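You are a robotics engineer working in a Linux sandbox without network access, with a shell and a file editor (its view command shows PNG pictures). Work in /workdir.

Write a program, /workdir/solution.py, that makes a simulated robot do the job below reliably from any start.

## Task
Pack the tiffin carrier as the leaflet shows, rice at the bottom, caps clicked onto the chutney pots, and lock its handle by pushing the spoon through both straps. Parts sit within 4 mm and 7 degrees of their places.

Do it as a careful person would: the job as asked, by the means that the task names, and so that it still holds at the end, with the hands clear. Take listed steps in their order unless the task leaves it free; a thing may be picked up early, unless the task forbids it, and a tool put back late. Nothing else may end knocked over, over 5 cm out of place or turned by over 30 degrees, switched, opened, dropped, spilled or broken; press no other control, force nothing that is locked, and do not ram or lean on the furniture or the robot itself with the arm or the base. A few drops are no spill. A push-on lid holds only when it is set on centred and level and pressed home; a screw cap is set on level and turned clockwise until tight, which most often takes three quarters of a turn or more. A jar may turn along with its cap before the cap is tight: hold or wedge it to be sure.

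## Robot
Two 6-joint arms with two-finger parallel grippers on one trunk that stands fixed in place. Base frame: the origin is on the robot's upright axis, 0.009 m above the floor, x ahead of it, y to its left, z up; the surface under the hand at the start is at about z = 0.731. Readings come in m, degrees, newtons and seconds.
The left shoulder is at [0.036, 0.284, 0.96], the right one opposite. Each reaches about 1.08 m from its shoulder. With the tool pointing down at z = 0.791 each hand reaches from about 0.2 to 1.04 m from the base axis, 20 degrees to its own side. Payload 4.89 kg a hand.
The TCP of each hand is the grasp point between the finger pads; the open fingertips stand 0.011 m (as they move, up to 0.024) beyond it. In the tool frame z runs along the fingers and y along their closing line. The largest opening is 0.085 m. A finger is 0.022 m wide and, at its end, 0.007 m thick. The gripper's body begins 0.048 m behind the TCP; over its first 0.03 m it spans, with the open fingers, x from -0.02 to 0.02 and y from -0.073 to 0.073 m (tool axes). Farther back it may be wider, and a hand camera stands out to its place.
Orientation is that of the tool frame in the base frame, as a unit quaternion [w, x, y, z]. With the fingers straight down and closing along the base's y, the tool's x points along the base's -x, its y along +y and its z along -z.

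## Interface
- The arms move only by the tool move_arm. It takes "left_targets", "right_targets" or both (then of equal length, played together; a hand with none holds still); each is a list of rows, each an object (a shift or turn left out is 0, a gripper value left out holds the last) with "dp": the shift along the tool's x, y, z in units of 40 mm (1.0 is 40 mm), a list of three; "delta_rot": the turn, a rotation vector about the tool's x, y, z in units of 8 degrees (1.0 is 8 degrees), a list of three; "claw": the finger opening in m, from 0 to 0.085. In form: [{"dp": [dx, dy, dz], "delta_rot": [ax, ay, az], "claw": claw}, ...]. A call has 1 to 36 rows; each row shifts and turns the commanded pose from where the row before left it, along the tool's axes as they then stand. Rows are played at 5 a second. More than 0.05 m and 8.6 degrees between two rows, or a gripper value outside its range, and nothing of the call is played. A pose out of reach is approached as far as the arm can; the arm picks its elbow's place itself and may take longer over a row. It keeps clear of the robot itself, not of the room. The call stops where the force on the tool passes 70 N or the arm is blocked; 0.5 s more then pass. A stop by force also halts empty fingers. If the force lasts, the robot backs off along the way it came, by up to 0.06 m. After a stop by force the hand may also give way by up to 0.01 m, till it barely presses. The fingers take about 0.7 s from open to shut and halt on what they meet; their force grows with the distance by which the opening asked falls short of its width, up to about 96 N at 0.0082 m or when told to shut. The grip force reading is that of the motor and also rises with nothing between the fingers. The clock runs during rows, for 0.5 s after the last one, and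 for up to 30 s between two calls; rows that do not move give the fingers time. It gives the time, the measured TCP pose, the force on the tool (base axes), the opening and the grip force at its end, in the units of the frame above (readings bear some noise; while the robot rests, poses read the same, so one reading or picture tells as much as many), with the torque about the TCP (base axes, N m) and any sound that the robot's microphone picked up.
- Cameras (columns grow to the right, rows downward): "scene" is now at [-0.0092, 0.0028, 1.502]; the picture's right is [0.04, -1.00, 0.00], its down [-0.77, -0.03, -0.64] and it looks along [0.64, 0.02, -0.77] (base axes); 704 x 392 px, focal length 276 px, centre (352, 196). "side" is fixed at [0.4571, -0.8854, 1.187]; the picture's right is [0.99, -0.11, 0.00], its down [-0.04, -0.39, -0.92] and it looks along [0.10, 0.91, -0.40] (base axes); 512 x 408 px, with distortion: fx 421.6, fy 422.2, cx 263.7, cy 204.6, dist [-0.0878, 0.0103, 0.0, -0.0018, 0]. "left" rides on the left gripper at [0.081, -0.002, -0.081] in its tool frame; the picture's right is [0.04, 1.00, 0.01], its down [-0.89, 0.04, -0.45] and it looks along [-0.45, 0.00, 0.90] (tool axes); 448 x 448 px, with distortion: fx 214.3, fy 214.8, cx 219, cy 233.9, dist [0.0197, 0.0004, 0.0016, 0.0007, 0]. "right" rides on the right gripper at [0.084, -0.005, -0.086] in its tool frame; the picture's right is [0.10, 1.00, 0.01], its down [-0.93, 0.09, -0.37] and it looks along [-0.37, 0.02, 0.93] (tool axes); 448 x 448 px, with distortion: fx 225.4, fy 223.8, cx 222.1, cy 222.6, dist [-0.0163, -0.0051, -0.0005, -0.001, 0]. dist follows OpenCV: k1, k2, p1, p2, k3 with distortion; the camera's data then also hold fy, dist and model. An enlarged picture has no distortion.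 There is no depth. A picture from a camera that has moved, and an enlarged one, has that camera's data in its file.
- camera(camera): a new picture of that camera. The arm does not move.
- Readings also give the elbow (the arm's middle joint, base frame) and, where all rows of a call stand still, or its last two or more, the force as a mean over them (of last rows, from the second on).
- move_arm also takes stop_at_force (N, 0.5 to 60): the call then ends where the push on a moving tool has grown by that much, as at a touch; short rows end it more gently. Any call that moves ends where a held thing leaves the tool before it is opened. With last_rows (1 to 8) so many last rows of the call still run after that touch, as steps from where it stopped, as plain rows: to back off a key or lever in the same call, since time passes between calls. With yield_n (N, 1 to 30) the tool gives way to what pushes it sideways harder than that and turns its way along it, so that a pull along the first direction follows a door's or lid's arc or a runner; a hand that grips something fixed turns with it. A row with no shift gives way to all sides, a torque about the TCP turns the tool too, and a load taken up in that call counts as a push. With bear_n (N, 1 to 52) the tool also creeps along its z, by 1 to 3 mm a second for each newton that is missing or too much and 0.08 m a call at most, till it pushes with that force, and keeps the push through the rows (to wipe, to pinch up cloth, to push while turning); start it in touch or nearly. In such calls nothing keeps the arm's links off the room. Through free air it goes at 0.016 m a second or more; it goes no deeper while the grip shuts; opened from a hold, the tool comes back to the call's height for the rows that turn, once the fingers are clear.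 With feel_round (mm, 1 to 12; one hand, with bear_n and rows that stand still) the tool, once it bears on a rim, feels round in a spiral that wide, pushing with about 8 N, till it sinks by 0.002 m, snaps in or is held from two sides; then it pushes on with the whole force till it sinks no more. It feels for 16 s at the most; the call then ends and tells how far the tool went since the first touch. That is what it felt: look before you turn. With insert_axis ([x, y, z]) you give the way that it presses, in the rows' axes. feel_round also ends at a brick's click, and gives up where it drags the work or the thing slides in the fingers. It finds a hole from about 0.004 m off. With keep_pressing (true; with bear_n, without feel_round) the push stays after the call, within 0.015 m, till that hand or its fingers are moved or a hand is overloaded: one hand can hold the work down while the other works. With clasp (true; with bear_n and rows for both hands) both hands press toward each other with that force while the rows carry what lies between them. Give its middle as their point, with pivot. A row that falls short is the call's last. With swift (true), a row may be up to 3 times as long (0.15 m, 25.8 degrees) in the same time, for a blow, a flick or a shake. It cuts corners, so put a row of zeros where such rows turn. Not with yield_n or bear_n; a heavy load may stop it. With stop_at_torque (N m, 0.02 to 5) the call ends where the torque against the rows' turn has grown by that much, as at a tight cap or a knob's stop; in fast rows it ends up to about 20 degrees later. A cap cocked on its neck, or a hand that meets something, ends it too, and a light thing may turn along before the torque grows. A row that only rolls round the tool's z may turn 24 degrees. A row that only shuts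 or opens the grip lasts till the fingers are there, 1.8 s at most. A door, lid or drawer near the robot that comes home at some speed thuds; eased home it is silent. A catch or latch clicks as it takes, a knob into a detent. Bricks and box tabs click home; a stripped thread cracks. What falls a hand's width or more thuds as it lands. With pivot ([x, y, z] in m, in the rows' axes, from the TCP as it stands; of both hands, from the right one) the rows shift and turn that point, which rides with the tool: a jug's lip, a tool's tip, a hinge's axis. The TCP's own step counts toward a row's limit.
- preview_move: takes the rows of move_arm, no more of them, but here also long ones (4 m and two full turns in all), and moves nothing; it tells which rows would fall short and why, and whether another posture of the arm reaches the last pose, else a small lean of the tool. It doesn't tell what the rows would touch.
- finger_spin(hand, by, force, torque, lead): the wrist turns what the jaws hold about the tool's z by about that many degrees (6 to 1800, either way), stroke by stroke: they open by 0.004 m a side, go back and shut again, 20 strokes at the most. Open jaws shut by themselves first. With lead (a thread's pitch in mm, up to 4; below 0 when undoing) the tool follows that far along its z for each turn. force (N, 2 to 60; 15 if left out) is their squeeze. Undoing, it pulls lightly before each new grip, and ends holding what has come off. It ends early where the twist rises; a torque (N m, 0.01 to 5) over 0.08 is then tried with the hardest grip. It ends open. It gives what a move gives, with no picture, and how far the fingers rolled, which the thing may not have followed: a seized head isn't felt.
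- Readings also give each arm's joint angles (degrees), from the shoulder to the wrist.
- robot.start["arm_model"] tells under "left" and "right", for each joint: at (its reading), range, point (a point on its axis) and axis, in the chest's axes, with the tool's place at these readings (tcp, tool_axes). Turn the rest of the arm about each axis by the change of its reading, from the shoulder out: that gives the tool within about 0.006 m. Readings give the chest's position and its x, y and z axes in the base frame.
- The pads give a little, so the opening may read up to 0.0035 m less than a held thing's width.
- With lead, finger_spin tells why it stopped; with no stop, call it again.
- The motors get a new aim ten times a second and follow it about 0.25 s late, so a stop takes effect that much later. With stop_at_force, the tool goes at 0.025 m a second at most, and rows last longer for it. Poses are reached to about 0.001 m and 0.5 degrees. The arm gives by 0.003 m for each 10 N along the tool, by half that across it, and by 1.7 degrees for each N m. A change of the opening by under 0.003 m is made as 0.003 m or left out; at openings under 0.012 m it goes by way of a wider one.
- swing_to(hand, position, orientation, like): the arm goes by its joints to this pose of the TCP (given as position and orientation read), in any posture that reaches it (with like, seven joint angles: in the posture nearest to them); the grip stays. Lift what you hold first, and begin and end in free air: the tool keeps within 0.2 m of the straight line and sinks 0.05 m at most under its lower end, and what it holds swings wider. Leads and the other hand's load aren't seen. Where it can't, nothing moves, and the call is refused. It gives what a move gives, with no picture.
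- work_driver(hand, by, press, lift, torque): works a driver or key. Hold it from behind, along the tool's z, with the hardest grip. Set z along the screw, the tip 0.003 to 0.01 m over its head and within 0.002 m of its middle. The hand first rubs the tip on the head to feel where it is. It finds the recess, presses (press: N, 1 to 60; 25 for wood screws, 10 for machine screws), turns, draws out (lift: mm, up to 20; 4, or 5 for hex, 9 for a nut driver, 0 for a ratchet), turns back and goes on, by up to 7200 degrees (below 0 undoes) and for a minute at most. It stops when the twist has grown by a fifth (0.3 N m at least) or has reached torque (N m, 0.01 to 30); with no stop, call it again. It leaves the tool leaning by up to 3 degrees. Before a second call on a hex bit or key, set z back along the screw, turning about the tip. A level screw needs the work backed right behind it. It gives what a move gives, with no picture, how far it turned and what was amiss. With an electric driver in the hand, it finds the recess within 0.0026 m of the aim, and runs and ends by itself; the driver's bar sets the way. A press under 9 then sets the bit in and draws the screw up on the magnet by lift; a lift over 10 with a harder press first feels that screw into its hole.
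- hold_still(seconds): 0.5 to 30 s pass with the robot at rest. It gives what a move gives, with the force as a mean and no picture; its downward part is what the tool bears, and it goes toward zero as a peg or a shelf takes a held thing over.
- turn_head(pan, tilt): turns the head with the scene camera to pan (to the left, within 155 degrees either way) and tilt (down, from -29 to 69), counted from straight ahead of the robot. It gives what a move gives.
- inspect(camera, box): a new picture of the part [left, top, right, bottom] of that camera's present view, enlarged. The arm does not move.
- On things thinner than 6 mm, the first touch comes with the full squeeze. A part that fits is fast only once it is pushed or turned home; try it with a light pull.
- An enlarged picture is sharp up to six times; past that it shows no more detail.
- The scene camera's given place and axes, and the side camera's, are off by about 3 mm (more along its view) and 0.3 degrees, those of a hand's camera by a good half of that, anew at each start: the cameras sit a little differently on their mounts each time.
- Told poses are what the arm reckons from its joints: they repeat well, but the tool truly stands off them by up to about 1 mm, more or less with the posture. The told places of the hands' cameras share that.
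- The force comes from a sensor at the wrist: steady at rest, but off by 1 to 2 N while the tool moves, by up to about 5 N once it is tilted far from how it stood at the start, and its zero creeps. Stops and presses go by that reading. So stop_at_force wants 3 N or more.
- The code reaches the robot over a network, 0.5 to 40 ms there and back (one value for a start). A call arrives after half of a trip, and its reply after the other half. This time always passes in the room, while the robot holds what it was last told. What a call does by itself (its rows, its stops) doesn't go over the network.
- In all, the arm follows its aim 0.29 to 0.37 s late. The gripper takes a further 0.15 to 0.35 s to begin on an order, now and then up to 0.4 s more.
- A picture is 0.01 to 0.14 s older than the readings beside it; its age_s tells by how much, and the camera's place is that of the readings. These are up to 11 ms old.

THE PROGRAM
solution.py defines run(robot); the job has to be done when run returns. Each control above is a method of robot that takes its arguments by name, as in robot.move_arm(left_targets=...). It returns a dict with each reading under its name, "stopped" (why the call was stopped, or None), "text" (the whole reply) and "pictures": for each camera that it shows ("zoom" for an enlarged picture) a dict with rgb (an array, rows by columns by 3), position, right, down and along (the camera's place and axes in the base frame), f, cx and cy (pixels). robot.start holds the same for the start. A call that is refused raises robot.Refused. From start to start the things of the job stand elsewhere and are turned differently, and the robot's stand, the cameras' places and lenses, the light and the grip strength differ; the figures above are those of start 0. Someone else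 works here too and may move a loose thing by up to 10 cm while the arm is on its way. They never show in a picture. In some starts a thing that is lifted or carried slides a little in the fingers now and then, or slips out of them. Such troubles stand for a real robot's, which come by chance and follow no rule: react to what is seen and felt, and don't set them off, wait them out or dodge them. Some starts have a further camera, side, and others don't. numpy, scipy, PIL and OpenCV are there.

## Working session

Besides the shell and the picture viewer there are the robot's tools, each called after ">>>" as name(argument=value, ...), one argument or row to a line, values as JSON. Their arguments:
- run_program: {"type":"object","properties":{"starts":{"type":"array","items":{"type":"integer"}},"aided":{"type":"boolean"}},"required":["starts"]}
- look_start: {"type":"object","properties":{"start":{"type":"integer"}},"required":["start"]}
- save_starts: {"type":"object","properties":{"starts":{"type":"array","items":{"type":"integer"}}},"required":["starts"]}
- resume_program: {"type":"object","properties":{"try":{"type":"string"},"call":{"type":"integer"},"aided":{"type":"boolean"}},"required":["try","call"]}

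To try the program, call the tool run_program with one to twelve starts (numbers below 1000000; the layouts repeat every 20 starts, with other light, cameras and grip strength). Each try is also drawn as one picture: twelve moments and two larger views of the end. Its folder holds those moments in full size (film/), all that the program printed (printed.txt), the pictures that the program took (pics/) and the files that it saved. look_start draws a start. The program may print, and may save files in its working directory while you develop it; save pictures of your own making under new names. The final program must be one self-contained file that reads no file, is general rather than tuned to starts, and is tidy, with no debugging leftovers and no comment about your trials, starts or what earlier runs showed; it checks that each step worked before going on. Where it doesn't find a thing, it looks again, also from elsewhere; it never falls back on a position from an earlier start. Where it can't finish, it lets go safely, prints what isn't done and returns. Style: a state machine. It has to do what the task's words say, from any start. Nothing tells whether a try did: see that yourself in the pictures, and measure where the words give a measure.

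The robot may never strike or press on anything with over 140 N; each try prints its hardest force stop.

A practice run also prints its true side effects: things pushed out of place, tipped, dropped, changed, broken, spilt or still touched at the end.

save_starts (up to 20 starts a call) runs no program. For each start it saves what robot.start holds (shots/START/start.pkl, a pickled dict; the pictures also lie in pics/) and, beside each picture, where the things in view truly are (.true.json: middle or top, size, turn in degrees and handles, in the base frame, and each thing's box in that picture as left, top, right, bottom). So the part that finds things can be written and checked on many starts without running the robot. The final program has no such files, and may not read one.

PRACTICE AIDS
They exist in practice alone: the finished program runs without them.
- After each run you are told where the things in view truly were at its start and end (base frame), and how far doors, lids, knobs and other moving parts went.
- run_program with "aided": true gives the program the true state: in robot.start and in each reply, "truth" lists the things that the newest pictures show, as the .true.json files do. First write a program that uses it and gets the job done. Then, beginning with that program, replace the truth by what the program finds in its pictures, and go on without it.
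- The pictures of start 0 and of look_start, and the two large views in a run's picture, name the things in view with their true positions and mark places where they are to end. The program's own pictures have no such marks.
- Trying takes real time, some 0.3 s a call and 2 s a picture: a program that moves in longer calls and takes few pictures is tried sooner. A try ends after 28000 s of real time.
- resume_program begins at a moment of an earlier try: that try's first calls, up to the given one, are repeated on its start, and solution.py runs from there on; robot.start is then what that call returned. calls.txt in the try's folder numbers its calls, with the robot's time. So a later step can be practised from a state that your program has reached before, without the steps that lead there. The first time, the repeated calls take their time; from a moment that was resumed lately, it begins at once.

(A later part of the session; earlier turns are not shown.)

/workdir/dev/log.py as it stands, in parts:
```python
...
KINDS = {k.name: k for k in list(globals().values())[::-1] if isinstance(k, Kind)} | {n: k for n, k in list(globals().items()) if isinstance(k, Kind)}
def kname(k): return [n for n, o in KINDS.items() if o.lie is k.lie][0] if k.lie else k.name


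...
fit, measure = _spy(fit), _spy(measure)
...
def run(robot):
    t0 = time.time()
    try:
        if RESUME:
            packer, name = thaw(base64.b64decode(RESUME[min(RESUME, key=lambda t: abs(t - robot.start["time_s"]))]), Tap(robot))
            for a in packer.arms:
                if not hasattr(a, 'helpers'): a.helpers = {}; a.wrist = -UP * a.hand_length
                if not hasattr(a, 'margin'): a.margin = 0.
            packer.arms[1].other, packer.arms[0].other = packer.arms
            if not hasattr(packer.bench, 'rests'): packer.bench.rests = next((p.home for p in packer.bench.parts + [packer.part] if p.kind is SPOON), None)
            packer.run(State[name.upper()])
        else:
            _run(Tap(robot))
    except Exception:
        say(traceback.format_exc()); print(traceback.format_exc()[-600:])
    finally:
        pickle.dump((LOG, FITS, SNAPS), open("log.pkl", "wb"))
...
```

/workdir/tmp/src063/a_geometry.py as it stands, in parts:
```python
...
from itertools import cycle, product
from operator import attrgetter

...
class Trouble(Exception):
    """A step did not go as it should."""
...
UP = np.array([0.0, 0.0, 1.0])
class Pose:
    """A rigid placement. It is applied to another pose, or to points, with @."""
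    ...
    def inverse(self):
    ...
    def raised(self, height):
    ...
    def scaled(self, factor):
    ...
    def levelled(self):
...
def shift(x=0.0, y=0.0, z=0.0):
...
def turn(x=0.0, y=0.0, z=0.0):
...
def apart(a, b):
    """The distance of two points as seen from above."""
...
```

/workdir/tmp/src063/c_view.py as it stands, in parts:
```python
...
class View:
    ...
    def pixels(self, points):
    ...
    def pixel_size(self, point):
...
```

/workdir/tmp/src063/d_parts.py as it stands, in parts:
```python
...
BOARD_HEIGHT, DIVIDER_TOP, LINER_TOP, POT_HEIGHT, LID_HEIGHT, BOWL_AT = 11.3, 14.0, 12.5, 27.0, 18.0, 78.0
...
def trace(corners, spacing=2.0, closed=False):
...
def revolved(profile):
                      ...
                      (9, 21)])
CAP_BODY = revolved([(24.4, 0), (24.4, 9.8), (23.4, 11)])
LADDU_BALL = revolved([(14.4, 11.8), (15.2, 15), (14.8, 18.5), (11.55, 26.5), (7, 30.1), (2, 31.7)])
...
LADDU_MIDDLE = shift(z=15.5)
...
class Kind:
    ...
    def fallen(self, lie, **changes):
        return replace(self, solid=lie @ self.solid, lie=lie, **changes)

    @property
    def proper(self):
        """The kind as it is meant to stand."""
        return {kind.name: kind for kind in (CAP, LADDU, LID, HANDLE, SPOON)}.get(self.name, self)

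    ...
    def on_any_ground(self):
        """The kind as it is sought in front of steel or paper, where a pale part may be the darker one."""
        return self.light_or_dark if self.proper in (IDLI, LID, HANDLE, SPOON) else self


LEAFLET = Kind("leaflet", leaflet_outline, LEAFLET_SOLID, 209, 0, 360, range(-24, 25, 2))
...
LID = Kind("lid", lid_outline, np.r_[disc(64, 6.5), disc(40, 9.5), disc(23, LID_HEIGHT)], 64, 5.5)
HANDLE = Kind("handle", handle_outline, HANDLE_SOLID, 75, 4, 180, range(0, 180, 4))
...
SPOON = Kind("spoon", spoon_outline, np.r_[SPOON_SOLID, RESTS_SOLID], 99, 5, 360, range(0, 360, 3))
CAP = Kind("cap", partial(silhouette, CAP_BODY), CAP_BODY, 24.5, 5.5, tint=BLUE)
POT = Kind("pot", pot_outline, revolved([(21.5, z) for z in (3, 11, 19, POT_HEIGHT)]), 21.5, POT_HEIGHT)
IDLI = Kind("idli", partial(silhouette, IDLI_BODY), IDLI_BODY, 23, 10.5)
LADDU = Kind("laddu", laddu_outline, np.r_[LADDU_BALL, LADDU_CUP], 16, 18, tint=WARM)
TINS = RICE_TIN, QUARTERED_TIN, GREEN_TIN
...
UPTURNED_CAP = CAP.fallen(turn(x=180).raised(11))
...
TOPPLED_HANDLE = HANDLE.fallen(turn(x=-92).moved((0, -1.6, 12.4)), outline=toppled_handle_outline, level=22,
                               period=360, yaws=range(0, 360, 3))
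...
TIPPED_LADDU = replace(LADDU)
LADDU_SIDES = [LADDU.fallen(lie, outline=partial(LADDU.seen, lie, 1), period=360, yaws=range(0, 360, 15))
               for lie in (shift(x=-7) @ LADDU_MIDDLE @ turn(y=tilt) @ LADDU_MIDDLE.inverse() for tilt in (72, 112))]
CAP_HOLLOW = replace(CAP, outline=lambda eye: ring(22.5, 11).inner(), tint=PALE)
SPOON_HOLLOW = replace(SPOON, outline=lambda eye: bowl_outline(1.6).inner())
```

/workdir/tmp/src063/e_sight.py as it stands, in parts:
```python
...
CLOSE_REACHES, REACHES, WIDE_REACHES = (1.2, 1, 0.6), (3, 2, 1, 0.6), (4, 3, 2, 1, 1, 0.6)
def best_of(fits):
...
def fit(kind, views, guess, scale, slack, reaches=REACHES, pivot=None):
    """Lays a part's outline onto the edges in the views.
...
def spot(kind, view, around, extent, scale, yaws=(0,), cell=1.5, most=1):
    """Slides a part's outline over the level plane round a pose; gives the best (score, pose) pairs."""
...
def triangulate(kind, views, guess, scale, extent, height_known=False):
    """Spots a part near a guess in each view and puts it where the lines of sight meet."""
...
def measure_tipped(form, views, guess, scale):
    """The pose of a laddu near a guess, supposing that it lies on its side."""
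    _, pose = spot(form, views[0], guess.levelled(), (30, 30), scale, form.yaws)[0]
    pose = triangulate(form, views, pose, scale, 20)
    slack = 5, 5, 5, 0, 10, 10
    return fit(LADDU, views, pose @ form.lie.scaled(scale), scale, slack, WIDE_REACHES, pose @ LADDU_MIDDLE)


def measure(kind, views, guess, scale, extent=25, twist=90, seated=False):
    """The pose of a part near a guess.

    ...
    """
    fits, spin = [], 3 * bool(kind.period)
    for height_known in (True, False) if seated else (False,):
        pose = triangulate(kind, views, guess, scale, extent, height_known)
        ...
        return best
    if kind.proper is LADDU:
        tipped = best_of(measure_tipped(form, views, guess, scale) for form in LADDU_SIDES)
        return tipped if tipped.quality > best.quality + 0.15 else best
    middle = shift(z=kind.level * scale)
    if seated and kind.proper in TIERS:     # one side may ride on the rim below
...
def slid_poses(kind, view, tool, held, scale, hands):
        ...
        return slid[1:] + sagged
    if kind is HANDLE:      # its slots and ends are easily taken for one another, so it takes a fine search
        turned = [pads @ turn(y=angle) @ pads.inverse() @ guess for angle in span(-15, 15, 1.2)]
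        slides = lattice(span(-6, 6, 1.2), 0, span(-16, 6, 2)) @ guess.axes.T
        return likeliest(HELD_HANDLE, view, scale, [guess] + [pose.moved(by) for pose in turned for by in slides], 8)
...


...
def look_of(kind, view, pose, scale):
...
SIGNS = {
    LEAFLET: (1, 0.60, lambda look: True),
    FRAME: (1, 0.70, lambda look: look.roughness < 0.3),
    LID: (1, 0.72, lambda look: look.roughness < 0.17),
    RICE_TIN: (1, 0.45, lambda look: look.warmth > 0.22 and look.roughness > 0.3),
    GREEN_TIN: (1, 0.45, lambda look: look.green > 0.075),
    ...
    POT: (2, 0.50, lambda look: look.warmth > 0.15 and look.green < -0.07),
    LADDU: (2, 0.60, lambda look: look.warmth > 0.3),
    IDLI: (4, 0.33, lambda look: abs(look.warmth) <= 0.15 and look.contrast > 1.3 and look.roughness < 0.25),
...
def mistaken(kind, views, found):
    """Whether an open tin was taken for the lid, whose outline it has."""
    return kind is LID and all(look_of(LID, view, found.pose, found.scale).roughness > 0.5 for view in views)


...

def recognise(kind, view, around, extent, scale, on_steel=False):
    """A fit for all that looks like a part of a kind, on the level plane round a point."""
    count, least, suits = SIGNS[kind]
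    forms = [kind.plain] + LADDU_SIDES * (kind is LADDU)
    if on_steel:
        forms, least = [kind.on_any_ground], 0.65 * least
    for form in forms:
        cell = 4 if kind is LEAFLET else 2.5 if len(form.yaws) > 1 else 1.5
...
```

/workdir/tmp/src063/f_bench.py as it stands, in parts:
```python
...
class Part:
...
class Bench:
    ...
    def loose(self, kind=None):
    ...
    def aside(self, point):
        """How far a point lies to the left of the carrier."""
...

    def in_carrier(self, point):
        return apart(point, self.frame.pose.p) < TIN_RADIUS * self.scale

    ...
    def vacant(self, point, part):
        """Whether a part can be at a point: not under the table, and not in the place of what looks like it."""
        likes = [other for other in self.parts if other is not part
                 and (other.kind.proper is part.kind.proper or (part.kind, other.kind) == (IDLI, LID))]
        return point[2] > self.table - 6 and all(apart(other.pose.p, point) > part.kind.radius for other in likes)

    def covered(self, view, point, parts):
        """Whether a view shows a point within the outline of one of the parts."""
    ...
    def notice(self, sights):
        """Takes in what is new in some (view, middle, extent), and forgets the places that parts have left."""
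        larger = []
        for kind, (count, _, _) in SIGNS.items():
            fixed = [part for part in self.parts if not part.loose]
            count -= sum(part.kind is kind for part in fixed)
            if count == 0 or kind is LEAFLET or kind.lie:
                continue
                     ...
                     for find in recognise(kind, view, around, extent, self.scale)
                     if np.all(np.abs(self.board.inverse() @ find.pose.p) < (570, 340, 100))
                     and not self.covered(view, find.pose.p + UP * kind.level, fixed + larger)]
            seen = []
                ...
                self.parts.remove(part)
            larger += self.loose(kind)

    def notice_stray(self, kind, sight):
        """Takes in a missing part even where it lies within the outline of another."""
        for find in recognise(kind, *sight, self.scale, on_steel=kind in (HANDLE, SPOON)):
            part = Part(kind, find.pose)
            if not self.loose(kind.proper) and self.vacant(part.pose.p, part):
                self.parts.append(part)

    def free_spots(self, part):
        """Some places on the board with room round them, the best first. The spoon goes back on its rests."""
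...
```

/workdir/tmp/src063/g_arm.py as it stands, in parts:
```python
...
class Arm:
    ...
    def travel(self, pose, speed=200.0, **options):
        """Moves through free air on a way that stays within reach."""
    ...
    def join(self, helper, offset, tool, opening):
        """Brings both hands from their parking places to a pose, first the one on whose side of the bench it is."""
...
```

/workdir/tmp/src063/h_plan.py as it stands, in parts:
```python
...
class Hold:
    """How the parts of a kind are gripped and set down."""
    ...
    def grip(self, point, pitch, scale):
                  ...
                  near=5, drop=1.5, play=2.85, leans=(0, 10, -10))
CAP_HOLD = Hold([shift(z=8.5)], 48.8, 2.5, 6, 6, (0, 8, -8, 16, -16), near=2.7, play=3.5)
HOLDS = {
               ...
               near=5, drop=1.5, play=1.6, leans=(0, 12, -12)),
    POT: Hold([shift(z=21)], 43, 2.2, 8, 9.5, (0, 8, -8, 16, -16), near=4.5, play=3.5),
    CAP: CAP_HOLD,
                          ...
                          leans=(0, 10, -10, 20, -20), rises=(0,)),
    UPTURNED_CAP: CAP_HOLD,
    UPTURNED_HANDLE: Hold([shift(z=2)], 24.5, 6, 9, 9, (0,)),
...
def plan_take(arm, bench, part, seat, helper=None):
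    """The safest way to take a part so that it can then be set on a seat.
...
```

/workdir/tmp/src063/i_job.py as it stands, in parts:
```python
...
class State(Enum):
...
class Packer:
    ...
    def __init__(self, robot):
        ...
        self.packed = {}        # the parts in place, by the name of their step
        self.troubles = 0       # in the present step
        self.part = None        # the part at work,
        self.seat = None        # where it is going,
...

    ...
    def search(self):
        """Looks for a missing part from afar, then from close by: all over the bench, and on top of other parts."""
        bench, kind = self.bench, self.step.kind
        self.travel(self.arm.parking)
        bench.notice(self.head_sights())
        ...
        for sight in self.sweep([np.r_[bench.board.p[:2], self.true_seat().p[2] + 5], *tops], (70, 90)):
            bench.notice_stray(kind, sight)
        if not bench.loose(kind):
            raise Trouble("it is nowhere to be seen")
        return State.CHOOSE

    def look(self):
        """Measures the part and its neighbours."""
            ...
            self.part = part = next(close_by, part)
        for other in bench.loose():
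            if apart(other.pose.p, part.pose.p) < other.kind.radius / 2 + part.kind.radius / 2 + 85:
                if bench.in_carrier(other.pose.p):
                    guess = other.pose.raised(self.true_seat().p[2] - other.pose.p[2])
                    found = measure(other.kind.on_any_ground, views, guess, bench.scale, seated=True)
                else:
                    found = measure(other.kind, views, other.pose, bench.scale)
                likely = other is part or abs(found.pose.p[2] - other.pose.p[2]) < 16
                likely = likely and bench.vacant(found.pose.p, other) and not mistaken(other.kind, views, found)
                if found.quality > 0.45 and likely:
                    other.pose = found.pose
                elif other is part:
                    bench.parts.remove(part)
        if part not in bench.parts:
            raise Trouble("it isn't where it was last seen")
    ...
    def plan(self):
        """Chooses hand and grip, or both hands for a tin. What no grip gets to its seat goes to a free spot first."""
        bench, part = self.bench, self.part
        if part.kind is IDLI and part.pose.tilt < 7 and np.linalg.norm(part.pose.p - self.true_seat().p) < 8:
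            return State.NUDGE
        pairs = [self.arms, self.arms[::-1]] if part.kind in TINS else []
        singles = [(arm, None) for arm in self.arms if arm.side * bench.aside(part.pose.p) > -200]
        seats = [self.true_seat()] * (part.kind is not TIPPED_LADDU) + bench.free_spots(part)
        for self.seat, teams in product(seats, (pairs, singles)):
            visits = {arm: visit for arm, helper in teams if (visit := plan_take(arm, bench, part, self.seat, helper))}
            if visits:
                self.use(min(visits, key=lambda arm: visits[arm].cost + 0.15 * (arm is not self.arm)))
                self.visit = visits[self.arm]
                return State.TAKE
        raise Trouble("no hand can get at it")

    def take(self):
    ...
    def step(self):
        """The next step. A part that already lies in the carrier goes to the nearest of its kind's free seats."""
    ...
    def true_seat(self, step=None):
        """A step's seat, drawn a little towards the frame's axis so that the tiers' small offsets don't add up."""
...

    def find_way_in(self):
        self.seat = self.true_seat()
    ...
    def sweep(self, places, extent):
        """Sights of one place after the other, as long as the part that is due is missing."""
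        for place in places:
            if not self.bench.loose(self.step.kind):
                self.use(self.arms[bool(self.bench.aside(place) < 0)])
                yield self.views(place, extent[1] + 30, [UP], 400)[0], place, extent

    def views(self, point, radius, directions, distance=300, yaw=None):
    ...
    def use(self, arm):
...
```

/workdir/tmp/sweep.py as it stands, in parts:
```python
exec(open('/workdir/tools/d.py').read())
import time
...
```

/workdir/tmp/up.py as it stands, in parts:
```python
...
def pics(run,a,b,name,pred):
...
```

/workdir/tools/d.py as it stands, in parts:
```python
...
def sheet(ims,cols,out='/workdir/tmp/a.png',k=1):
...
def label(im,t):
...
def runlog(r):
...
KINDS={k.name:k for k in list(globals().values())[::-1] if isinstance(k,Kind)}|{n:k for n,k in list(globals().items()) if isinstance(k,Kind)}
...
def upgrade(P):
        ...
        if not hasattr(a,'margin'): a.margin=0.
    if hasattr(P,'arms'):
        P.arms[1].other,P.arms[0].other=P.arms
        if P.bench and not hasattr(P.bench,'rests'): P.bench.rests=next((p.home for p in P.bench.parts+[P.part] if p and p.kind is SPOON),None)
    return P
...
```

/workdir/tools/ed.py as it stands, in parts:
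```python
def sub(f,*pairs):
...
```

View /workdir/runs/063_start233/film.png

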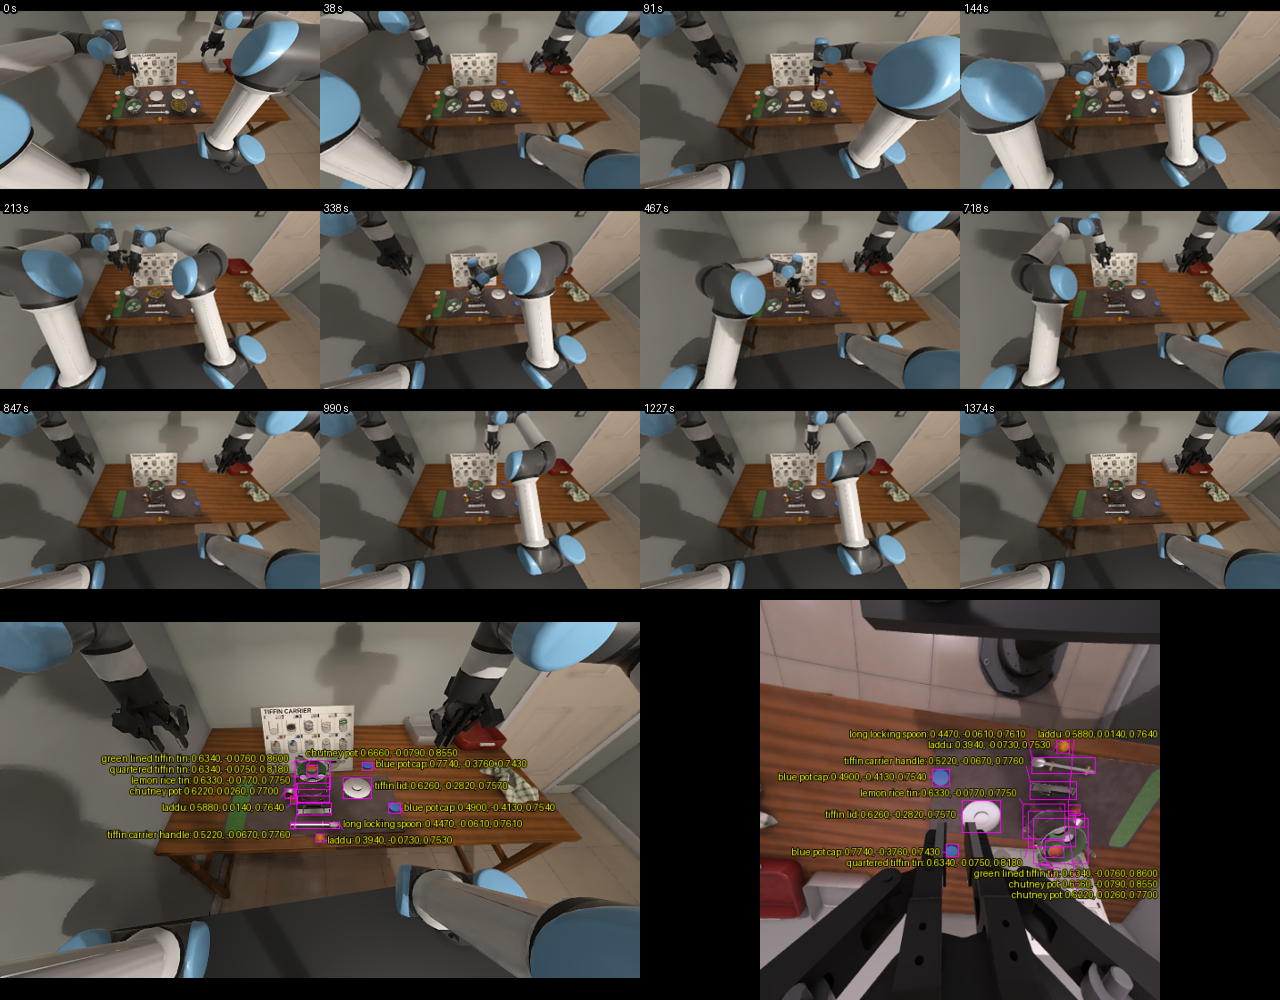

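```bash
cd /workdir && python tools/t.py 063_start233 322 345; cat > tmp/v1.py <<'EOF'
exec(open('/workdir/tmp/up.py').read().split("if __name__")[0])
ims=[]
def crop(i,cam,v,t,r=50,n=220):
    u=v.pixels(1000*np.array(t['centre'])); h=r/v.pixel_size(1000*np.array(t['centre']))
    return label(cv2.resize(cv2.getRectSubPix(v.rgb,(int(2*h),int(2*h)),tuple(map(float,u))),(n,n),interpolation=cv2.INTER_CUBIC),'%d %s'%(i,cam))
P,out=pics('063_start233',336,420,'chutney',lambda t:t['tilt']>40)
for o in out[:6]: print(o[0],o[1],o[3]['centre'],o[3]['tilt'],o[3]['yaw']); ims.append(crop(*o))
print([l for l in open('runs/063_start231/trace.txt') if 'SEARCH' in l][:2])
a=int([l for l in open('runs/063_start231/trace.txt') if 'SEARCH' in l][0].split()[0])
P,out=pics('063_start231',a,a+45,'laddu',lambda t:t['centre'][0]<.5)
for o in out[:6]: print(o[0],o[1],o[3]['centre'],o[3]['tilt'],o[3]['yaw']); ims.append(crop(*o))
sheet(ims,5)
EOF
python tmp/v1.py
```

```text
== 063_start233
325 #73 look pot q 0.96 [646.9 263.6 748.9] d [0.1 -0.1 0.4] yaw 0.0 tilt 0.0 | err [-0.1 0.6 0.4] tilt* 0
325 #74 look pot q 0.93 [563.3 278.7 749.1] d [-0.3 0.9 0.4] yaw 0.0 tilt 0.0 | err [0.3 -0.3 0.6] tilt* 0
325 PLAN pot 1
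325 cost 0.28 [646.9 263.6 784.1] yaw -120 pitch -0.0 roll 0.0 way [0. 0. 45.] cpu 0.3
325 TAKE pot 1 left
328 #75 take pot q 0.99 [647.2 263.3 748.9] d [0.3 -0.3 0.] yaw 0.0 tilt 0.0 | err [0.2 0.3 0.4] tilt* 0
329 l feel [647. 263.1 815.7] F [0.4, -0.6, 1.4] w 52.9 g 0.1
330 l feel [647.2 263. 784.4] F [0.0, -0.2, 0.9] w 52.9 g 0.0
331 l claw 43.9 [647.2 262.9 784.4] F [-0.1, -0.1, 0.8] w 43.9 g 0.0
332 l claw 40.4 [647.2 262.9 784.5] F [0.1, -0.1, 1.2] w 42.5 g 20.6
333 l {'stop_at_force': 5} [646.8 263.4 829.6] F [0.9, -0.6, 0.1] w 42.5 g 20.1
334 #76 measure_load pot q 0.99 [647.6 264. 793.7] d [0.7 0.3 -0.3] yaw -0.0 tilt 0.4 | err [0.6 0.9 0.2] tilt* 0
335 AIM pot 1
336 l [705.4 4.9 992.5] F [0.4, 0.0, 0.5] w 41.0 g 1.6 stopped in row 14 (left hand): the held thing left the tool; the commanded pose is now the measured one ['heard: thud']
336 !! TROUBLE it slipped
336 cost 0.28 [665.9 -78.9 876.9] yaw -5 pitch -0.3 roll -0.0 way [0. 0. 49.6] cpu 0.0
336 RECOVER pot 1
337 #77 measure_load pot q 0.33 [705.8 4.6 957.3] d [1.2 -1. 0.7] yaw 101.3 tilt 0.8 | err [84. -21.4 200.8] tilt* 90
338 l [705.4 4.7 992.5] F [0.3, 0.0, 0.6] w 40.7 g 0.1
339 l [705.4 4.7 992.5] F [0.5, 0.1, 0.4] w 40.7 g 0.1
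340 l [705.4 4.7 992.5] F [0.4, 0.0, 0.4] w 40.7 g 0.1
341 l claw 46.1 [705.4 4.7 992.5] F [0.2, -0.2, 0.5] w 46.1 g 0.1
341 LOOK pot 1 left
345 #78 look pot q 0.94 [562.9 278.8 748.4] d [-0.4 0.1 -0.7] yaw 0.0 tilt 0.0 | err [-0.1 -0.2 -0.1] tilt* 0
345 PLAN pot 1
345 cost 0.24 [562.9 278.8 783.7] yaw -30 pitch -0.0 roll 0.0 way [0. 0. 45.] cpu 0.2
345 TAKE pot 1 left
357 left [0.622, 0.026, 0.77] 90 74.0
359 left [0.622, 0.026, 0.77] 90 74.0
372 left [0.622, 0.026, 0.77] 90 74.0
374 left [0.622, 0.026, 0.77] 90 74.0
376 left [0.622, 0.026, 0.77] 90 74.0
378 left [0.622, 0.026, 0.77] 90 74.0
[' 523 SEARCH laddu 2 \n', ' 566 SEARCH laddu 2 \n']
529 scene [0.473, 0.047, 0.758] 112 109.0
544 left [0.473, 0.047, 0.758] 112 109.0
```

View /workdir/tmp/a.png

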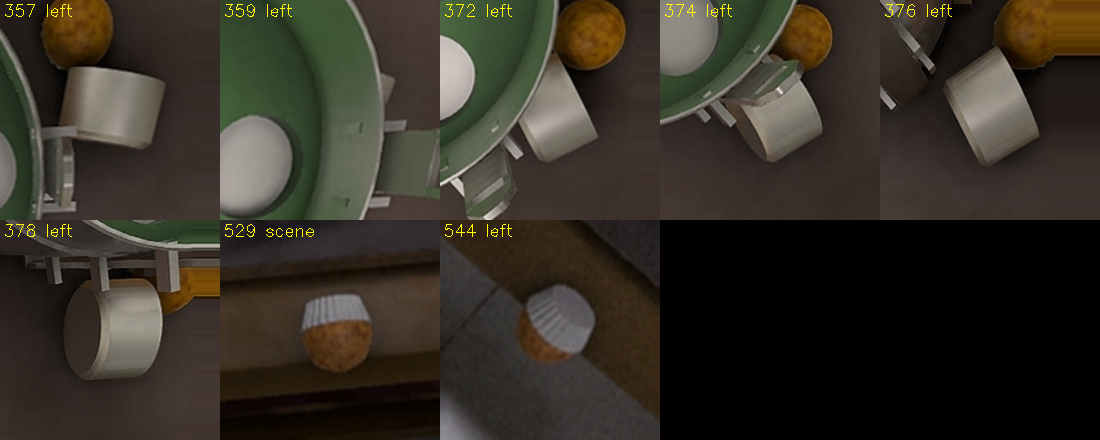

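```bash
cd /workdir && cat > tmp/v2.py <<'EOF'
exec(open('/workdir/tmp/up.py').read().split("if __name__")[0])
for run in ('063_start231','062_start11','063_start57','063_start237','062_start57'):
    L=runlog(run)
    n=len(L[0])
    last=[int(l.split()[0]) for l in open('runs/%s/trace.txt'%run) if 'TAKE laddu 2' in l]
    last=last[0] if last else 620
    first=min(L[2])
    P,out=pics(run,first,last,'laddu',lambda t:t['tilt']>50)
    s=P.bench.scale
    print(run,'board',P.bench.board.p)
    for i,cam,v,t in out[:10]:
        c=1000*np.array(t['centre']); around=np.r_[c[:2],P.bench.board.p[2]]
        res=[]
        for form in [LADDU]+LADDU_SIDES:
            cell=2.5 if len(form.yaws)>1 else 1.5
            sc,pose=spot(form,v,Pose(around),(25,25),s,form.yaws,cell,1)[0]
            lk=look_of(LADDU,v,pose,s)
            f=fit(form,[v],pose,s,(4,4,0,0,0,3*bool(form.period),0.03))
            res.append('%.2f w%.2f q%.2f'%(sc,lk.warmth,f.quality))
        print('  ',i,cam,t['tilt'],' | '.join(res))
EOF
python tmp/v2.py
```

```text
063_start231 board [750.2   29.68 755.75]
   80 left 112 0.31 w0.00 q0.35 | 0.44 w0.07 q0.39 | 0.59 w0.15 q0.51
   84 left 112 0.27 w0.00 q0.29 | 0.42 w0.01 q0.36 | 0.51 w0.01 q0.40
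   104 left 112 0.15 w0.05 q0.09 | 0.36 w0.01 q0.40 | 0.47 w0.05 q0.32
   124 left 112 0.28 w0.00 q0.32 | 0.43 w0.16 q0.34 | 0.58 w0.16 q0.44
   273 left 112 0.10 w-0.01 q0.15 | 0.26 w0.04 q0.25 | 0.30 w0.01 q0.38
   529 scene 112 0.50 w0.48 q0.18 | 0.68 w0.49 q0.40 | 0.69 w0.48 q0.41
   544 left 112 0.30 w0.35 q0.18 | 0.39 w0.35 q0.21 | 0.69 w0.28 q0.57
   571 scene 112 0.51 w0.48 q0.22 | 0.68 w0.49 q0.42 | 0.68 w0.48 q0.43
   587 left 112 0.31 w0.35 q0.18 | 0.39 w0.34 q0.21 | 0.69 w0.28 q0.56
   614 scene 112 0.50 w0.47 q0.19 | 0.67 w0.49 q0.40 | 0.67 w0.48 q0.42
062_start11 board [748.98  29.33 755.94]
   103 left 113 0.25 w0.05 q0.28 | 0.45 w0.05 q0.42 | 0.53 w0.11 q0.31
   120 left 113 0.28 w0.05 q0.29 | 0.43 w0.06 q0.36 | 0.61 w0.12 q0.55
   139 left 113 0.43 w0.05 q0.35 | 0.52 w0.06 q0.39 | 0.62 w0.09 q0.49
   316 left 113 0.20 w0.09 q0.26 | 0.25 w0.03 q0.22 | 0.26 w0.09 q0.22
   320 left 113 0.09 w0.07 q0.15 | 0.12 w0.07 q0.04 | 0.21 w0.07 q0.17
   539 left 113 0.38 w0.53 q0.43 | 0.54 w0.65 q0.15 | 0.80 w0.68 q0.47
063_start57 board [723.8   -1.61 756.64]
   59 right 72 0.40 w0.41 q0.27 | 0.87 w0.58 q0.72 | 0.61 w0.64 q0.19
   79 right 72 0.40 w0.53 q0.30 | 0.57 w0.51 q0.44 | 0.42 w0.48 q0.24
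   124 left 72 0.42 w0.60 q0.47 | 0.86 w0.62 q0.78 | 0.62 w0.56 q0.20
   364 right 72 0.39 w0.62 q0.34 | 0.85 w0.64 q0.71 | 0.58 w0.61 q0.19
   581 right 72 0.53 w0.74 q0.46 | 0.88 w0.73 q0.85 | 0.73 w0.74 q0.47
063_start237 board [724.15  -1.41 757.76]
   59 right 72 0.51 w0.58 q0.27 | 0.89 w0.68 q0.66 | 0.64 w0.71 q0.21
   68 right 72 0.42 w0.52 q0.33 | 0.77 w0.66 q0.74 | 0.63 w0.53 q0.32
   73 right 72 0.25 w0.52 q0.23 | 0.42 w0.51 q0.20 | 0.38 w0.56 q0.17
   83 right 72 0.49 w0.38 q0.37 | 0.80 w0.64 q0.67 | 0.53 w0.32 q0.20
   128 left 72 0.47 w0.70 q0.39 | 0.85 w0.71 q0.75 | 0.63 w0.66 q0.17
   268 left 72 0.35 w0.14 q0.39 | 0.74 w0.65 q0.52 | 0.51 w0.14 q0.19
   312 right 72 0.48 w0.73 q0.33 | 0.86 w0.72 q0.67 | 0.65 w0.72 q0.23
   559 right 72 0.63 w0.86 q0.43 | 0.91 w0.86 q0.81 | 0.76 w0.87 q0.43
062_start57 board [723.97  -1.6  756.86]
   59 right 72 0.40 w0.40 q0.27 | 0.88 w0.59 q0.66 | 0.60 w0.64 q0.17
   79 right 72 0.36 w0.52 q0.31 | 0.55 w0.53 q0.43 | 0.47 w0.52 q0.31
   126 left 72 0.43 w0.56 q0.38 | 0.83 w0.59 q0.79 | 0.63 w0.59 q0.15
   270 left 72 0.26 w0.08 q0.22 | 0.70 w0.53 q0.59 | 0.41 w0.09 q0.31
   311 left 72 0.19 w0.19 q0.13 | 0.39 w0.20 q0.23 | 0.29 w0.20 q0.20
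   532 right 72 0.53 w0.74 q0.48 | 0.87 w0.73 q0.84 | 0.73 w0.74 q0.48
```

```bash
cd /workdir && cat tools/ed.py && python - <<'EOF'
exec(open('tools/ed.py').read())
# ---- parts
sub('d_','''CAP_BODY = revolved(''','''POT_BODY = revolved([(19, 0)] + [(21.5, z) for z in (2.5, 11, 19, POT_HEIGHT)])
CAP_BODY = revolved(''')
sub('d_','''        return replace(self, solid=lie @ self.solid, lie=lie, **changes)
''','''        return replace(self, solid=lie @ self.solid, lie=lie, **changes)

    def lying(self, lie, yaws):
        """The kind with its outline turned over, to spot it by."""
        return self.fallen(lie, outline=partial(self.seen, lie, 1), period=360, yaws=yaws)
''')
sub('d_','(CAP, LADDU, LID, HANDLE, SPOON)}','(POT, CAP, LADDU, LID, HANDLE, SPOON)}')
sub('d_','''if self.proper in (IDLI, LID, HANDLE, SPOON) else self''','''if self.proper in (IDLI, LID, HANDLE, SPOON) or self in FALLEN_POTS else self''')
sub('d_','''revolved([(21.5, z) for z in (3, 11, 19, POT_HEIGHT)]), 21.5''','''POT_BODY, 21.5''')
sub('d_','''LADDU_SIDES = [LADDU.fallen(lie, outline=partial(LADDU.seen, lie, 1), period=360, yaws=range(0, 360, 15))
               for lie in (shift(x=-7) @ LADDU_MIDDLE @ turn(y=tilt) @ LADDU_MIDDLE.inverse() for tilt in (72, 112))]
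''','''TIPPED_POT = replace(POT, outline=partial(silhouette, POT_BODY), level=POT_HEIGHT / 2)
ROLLED_POT, UPTURNED_POT = TIPPED_POT.fallen(Pose()), TIPPED_POT.fallen(Pose())
FALLEN_POTS = TIPPED_POT, ROLLED_POT, UPTURNED_POT      # these differ only in how they are gripped
TIPPED = {LADDU: TIPPED_LADDU, POT: TIPPED_POT}         # what one hand can set upright again
SIDES = {
    LADDU: [LADDU.lying(shift(x=-7) @ LADDU_MIDDLE @ turn(y=tilt) @ LADDU_MIDDLE.inverse(), range(0, 360, 15))
            for tilt in (72, 112)],
    POT: [TIPPED_POT.lying(turn(y=tilt).raised(z) @ shift(z=-POT_HEIGHT / 2), range(0, last_yaw, 10))
          for tilt, z, last_yaw in ((90, 21.5, 180), (-90, 21.5, 180), (180, POT_HEIGHT / 2, 1))],
}
''')
# ---- sight
sub('e_','''    """The pose of a laddu near a guess, supposing that it lies on its side."""
    _, pose = spot(form, views[0], guess.levelled(), (30, 30), scale, form.yaws)[0]
    pose = triangulate(form, views, pose, scale, 20)
    slack = 5, 5, 5, 0, 10, 10
    return fit(LADDU, views, pose @ form.lie.scaled(scale), scale, slack, WIDE_REACHES, pose @ LADDU_MIDDLE)
''','''    """The pose of a part near a guess, supposing that it has tipped over into a form."""
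    body = guess @ (scale * form.proper.solid)
    ground = shift(*body.mean(axis=0)[:2], body[:, 2].min())
    _, pose = max((spot(form, view, ground, (30, 30), scale, form.yaws)[0] for view in views), key=itemgetter(0))
    starts, slack = (pose, triangulate(form, views, pose, scale, 20)), (5, 5, 5, 0, 10, 10)
    return best_of(fit(TIPPED[form.proper], views, start @ form.lie.scaled(scale), scale, slack, WIDE_REACHES,
                       start.raised(form.level)) for start in starts)
''')
sub('a_','import attrgetter','import attrgetter, itemgetter')
sub('e_','''    fits, spin = [], 3 * bool(kind.period)
''','''    kind = kind.proper if kind.proper in TIPPED else kind
    fits, spin = [], 3 * bool(kind.period)
''')
sub('e_','''    if kind.proper is LADDU:
        tipped = best_of(measure_tipped(form, views, guess, scale) for form in LADDU_SIDES)
        return tipped if tipped.quality > best.quality + 0.15 else best
''','''    if kind is LADDU or (kind is POT and mistaken(POT, views, best)):
        tipped = best_of(measure_tipped(form, views, guess, scale) for form in SIDES[kind])
        sunk = (tipped.pose @ (scale * kind.solid))[:, 2].min() < lowest
        return tipped if tipped.quality > best.quality + 0.15 and not sunk else best
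''')
sub('e_','''    LADDU: (2, 0.60,''','''    TIPPED_POT: (1, 0.55, lambda look: abs(look.warmth) <= 0.15),
    LADDU: (2, 0.60,''')
sub('e_','''    """Whether an open tin was taken for the lid, whose outline it has."""
    return kind is LID and all(look_of(LID, view, found.pose, found.scale).roughness > 0.5 for view in views)
''','''    """Whether an open tin was taken for the lid, or the foot of a pot for its mouth."""
    looks = (look_of(kind.proper, view, found.pose, found.scale) for view in views)
    if kind.proper is POT:
        return found.pose.tilt < 40 and all(look.warmth < 0.12 for look in looks)
    return kind is LID and all(look.roughness > 0.5 for look in looks)
''')
sub('e_','''    if kind.proper is LADDU:
        return TIPPED_LADDU if pose.tilt > 40 else LADDU
''','''    if kind.proper in TIPPED:
        return TIPPED[kind.proper] if pose.tilt > 40 else kind.proper
''')
sub('e_','''def recognise(kind, view, around, extent, scale, on_steel=False):''','''def recognise(kind, view, around, extent, scale, rigour=1.0, on_steel=False):''')
sub('e_','''    forms = [kind.plain] + LADDU_SIDES * (kind is LADDU)
    if on_steel:
        forms, least = [kind.on_any_ground], 0.65 * least
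''','''    forms = {LADDU: [LADDU, *SIDES[LADDU]], TIPPED_POT: SIDES[POT]}.get(kind, [kind.plain])
    if on_steel:
        forms, rigour = [kind.on_any_ground], 0.65
    least *= rigour
''')
# ---- bench
sub('f_','''if count == 0 or kind is LEAFLET or kind.lie:''','''if count == 0 or kind is LEAFLET or kind is not kind.proper:''')
sub('f_','''                     if np.all(np.abs(self.board.inverse() @ find.pose.p) < (570, 340, 100))
                     and not self.covered(view, find.pose.p + UP * kind.level, fixed + larger)]''','''                     if self.within(find.pose.p) and not self.covered(view, find.pose.p + UP * kind.level, screens)]''')
sub('f_','''        larger = []
        for kind, (count, _, _) in SIGNS.items():
            fixed = [part for part in self.parts if not part.loose]
            count -= sum(part.kind is kind for part in fixed)
''','''        screens = [part for part in self.parts if not part.loose]
        for kind, (count, _, _) in SIGNS.items():
            count -= sum(part.kind is kind for part in screens)
''')
sub('f_','''            larger += self.loose(kind)''','''            screens += self.loose(kind)''')
sub('f_','''    def notice_stray(self, kind, sight):
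        """Takes in a missing part even where it lies within the outline of another."""
        for find in recognise(kind, *sight, self.scale, on_steel=kind in (HANDLE, SPOON)):
            part = Part(kind, find.pose)
            if not self.loose(kind.proper) and self.vacant(part.pose.p, part):
                self.parts.append(part)
''','''    def notice_stray(self, kind, sight, rigour, on_top=False):
        """Takes in a missing part, however it has fallen. On top of another, it may lie within that one's outline."""
        for form in (form for form in SIGNS if form.proper is kind):
            for find in recognise(form, *sight, self.scale, rigour, on_steel=on_top and form in (HANDLE, SPOON)):
                part, point = Part(form, find.pose), find.pose.p
                in_sight = on_top or not self.covered(sight[0], point + UP * form.level, self.parts)
                if not self.loose(kind) and in_sight and self.within(point) and self.vacant(point, part):
                    self.parts.append(part)
''')
sub('f_','''    def in_carrier(self, point):''','''    def within(self, point):
        """Whether a point lies on the stretch of the bench that belongs to the job."""
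        return np.all(np.abs(self.board.inverse() @ point) < (570, 340, 200))

    def neighbours(self, part):
        """The loose parts close to a part, with that part itself, the nearest first."""
        gaps = {other: apart(other.pose.p, part.pose.p) - other.kind.radius / 2 for other in self.loose()}
        return [other for other in sorted(gaps, key=gaps.get) if gaps[other] < part.kind.radius / 2 + 85]

    def in_carrier(self, point):''')
sub('f_','''        likes = [other for other in self.parts if other is not part
                 and (other.kind.proper is part.kind.proper or (part.kind, other.kind) == (IDLI, LID))]''','''        kinds = part.kind.proper, LID if part.kind in (IDLI, *FALLEN_POTS) else None
        likes = [other for other in self.parts if other is not part and other.kind.proper in kinds]''')
# ---- holds
sub('h_','''    UPTURNED_CAP: CAP_HOLD,''','''    TIPPED_POT: replace(POT_HOLD, points=[shift(z=16)], bite=5, below=13, pitches=(50, 62, 38), rises=(0, 4, 8)),
    ROLLED_POT: Hold([turn(x=90).raised(POT_HEIGHT / 2)], POT_HEIGHT, 3, 0, 0, (0,)),
    UPTURNED_POT: replace(POT_HOLD, points=[turn(x=180).raised(7)], bite=6, below=20, pitches=(0, 20, 40, 60, 80),
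                          rises=(0,)),
    UPTURNED_CAP: CAP_HOLD,''')
sub('h_','''    POT: Hold([shift(z=21)], 43, 2.2, 8, 9.5, (0, 8, -8, 16, -16), near=4.5, play=3.5),''','''    POT: POT_HOLD,''')
sub('h_','''CAP_HOLD = Hold(''','''POT_HOLD = Hold([shift(z=21)], 43, 2.2, 8, 9.5, (0, 8, -8, 16, -16), near=4.5, play=3.5)
CAP_HOLD = Hold(''')
# ---- job
sub('i_','''        self.troubles = 0       # in the present step
''','''        self.troubles = 0       # in the present step,
        self.searches = 0       # and the searches that were in vain
''')
sub('i_','''        bench, kind = self.bench, self.step.kind
        self.travel(self.arm.parking)''','''        bench, kind, rigour = self.bench, self.step.kind, max(1 - 0.05 * self.searches, 0.8)
        self.travel(self.arm.parking)''')
sub('i_','''            if kind is HANDLE:
                bench.notice_stray(TOPPLED_HANDLE, sight)
''','''            bench.notice_stray(kind, sight, rigour)
''')
sub('i_','''            bench.notice_stray(kind, sight)
        if not bench.loose(kind):
''','''            bench.notice_stray(kind, sight, rigour, on_top=True)
        self.searches += 1
        if not bench.loose(kind):
''')
sub('i_','''        self.searches = 0       # and the searches that were in vain''','''        self.searches = 0       # and the searches made in it''')
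sub('i_','''        self.troubles = 0
        for arm in self.arms:''','''        self.troubles = self.searches = 0
        for arm in self.arms:''')
sub('i_','''        """Sights of one place after the other, as long as the part that is due is missing."""
        for place in places:''','''        """Sights of one place after the other while the part that is due is missing; each search from elsewhere."""
        direction = UP + 0.35 * bool(self.searches) * turn(z=40 + 140 * self.searches).axes[:, 0]
        for place in places:''')
sub('i_','''extent[1] + 30, [UP], 400)''','''extent[1] + 30, [direction], 400)''')
sub('i_','''        for other in bench.loose():
            if apart(other.pose.p, part.pose.p) < other.kind.radius / 2 + part.kind.radius / 2 + 85:
                if bench.in_carrier(other.pose.p):
                    guess = other.pose.raised(self.true_seat().p[2] - other.pose.p[2])
                    found = measure(other.kind.on_any_ground, views, guess, bench.scale, seated=True)
                else:
                    found = measure(other.kind, views, other.pose, bench.scale)
                likely = other is part or abs(found.pose.p[2] - other.pose.p[2]) < 16
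                likely = likely and bench.vacant(found.pose.p, other) and not mistaken(other.kind, views, found)
                if found.quality > 0.45 and likely:
                    other.pose = found.pose
                elif other is part:
                    bench.parts.remove(part)
''','''        for other in bench.neighbours(part):
            if bench.in_carrier(other.pose.p):
                guess = other.pose.levelled().raised(self.true_seat().p[2] - other.pose.p[2])
                found = measure(other.kind.on_any_ground, views, guess, bench.scale, seated=True)
            else:
                found = measure(other.kind, views, other.pose, bench.scale)
            likely = other is part or abs(found.pose.p[2] - other.pose.p[2]) < 16
            likely = likely and bench.vacant(found.pose.p, other) and not mistaken(other.kind, views, found)
            if found.quality > 0.45 and likely:
                other.pose = found.pose
            elif other is part:
                bench.parts.remove(part)
''')
sub('i_','''        """Chooses hand and grip, or both hands for a tin. What no grip gets to its seat goes to a free spot first."""
        bench, part = self.bench, self.part
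''','''        """Chooses hand and grip. Where the part is hemmed in, a neighbour is set aside first."""
        part = self.part
''')
sub('i_','''        pairs = [self.arms, self.arms[::-1]] if part.kind in TINS else []
        singles = [(arm, None) for arm in self.arms if arm.side * bench.aside(part.pose.p) > -200]
        seats = [self.true_seat()] * (part.kind is not TIPPED_LADDU) + bench.free_spots(part)
        for self.seat, teams in product(seats, (pairs, singles)):
            visits = {arm: visit for arm, helper in teams if (visit := plan_take(arm, bench, part, self.seat, helper))}
            if visits:
                self.use(min(visits, key=lambda arm: visits[arm].cost + 0.15 * (arm is not self.arm)))
                self.visit = visits[self.arm]
                return State.TAKE
        raise Trouble("no hand can get at it")
''','''        for part.kind in FALLEN_POTS if part.kind in FALLEN_POTS else [part.kind]:
            if self.find_grip(part, to_seat=part.kind not in TIPPED.values()):
                return State.TAKE
        for other in self.bench.neighbours(part):
            if other is not part and other.kind in (IDLI, POT, CAP, LADDU, HANDLE) and self.find_grip(other):
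                return State.TAKE
        raise Trouble("no hand can get at it")
''')
sub('i_','''    def find_way_in(self):''','''    def find_grip(self, part, to_seat=False):
        """Puts a hand, or both for a tin, to work on a part. What no grip gets to its seat goes to a free spot."""
        bench = self.bench
        pairs = [self.arms, self.arms[::-1]] if part.kind in TINS else []
        singles = [(arm, None) for arm in self.arms if arm.side * bench.aside(part.pose.p) > -200]
        for seat, teams in product([self.true_seat()] * to_seat + bench.free_spots(part), (pairs, singles)):
            visits = {arm: visit for arm, helper in teams if (visit := plan_take(arm, bench, part, seat, helper))}
            if visits:
                self.use(min(visits, key=lambda arm: visits[arm].cost + 0.15 * (arm is not self.arm)))
                self.part, self.seat, self.visit = part, seat, visits[self.arm]
                return True
        return False

    def find_way_in(self):''')
EOF
python tools/lint.py; python - <<'EOF'
s=open('/workdir/dev/log.py').read()
s=s.replace("def kname(k): return [n for n, o in KINDS.items() if o.lie is k.lie][0] if k.lie else k.name",
"def kname(k): return [n for n, o in KINDS.items() if o.lie is k.lie][0] if k.lie else 'TIPPED_POT' if k is TIPPED_POT else 'TIPPED_LADDU' if k is TIPPED_LADDU else k.name")
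s=s.replace("            packer.run(State[name.upper()])","            if not hasattr(packer, 'searches'): packer.searches = 0\n            packer.run(State[name.upper()])")
open('/workdir/dev/log.py','w').write(s)
s=open('/workdir/tools/d.py').read()
s=s.replace("    if hasattr(P,'arms'):\n","    if hasattr(P,'arms'):\n        if not hasattr(P,'searches'): P.searches=0\n")
open('/workdir/tools/d.py','w').write(s)
EOF
```

```text
def sub(f,*pairs):
    import glob
    f=glob.glob('/workdir/src/'+f+'*')[0] if '/' not in f else f
    s=open(f).read()
    for a,b in zip(pairs[::2],pairs[1::2]):
        assert s.count(a)==1,(s.count(a),a)
        s=s.replace(a,b)
    open(f,'w').write(s)
def block(f,start,end,new):
    import glob
    f=glob.glob('/workdir/src/'+f+'*')[0] if '/' not in f else f
    s=open(f).read(); assert s.count(start)==1,(s.count(start),start)
    i=s.index(start); j=s.index(end,i+1) if end else len(s)
    open(f,'w').write(s[:i]+new+s[j:])
```

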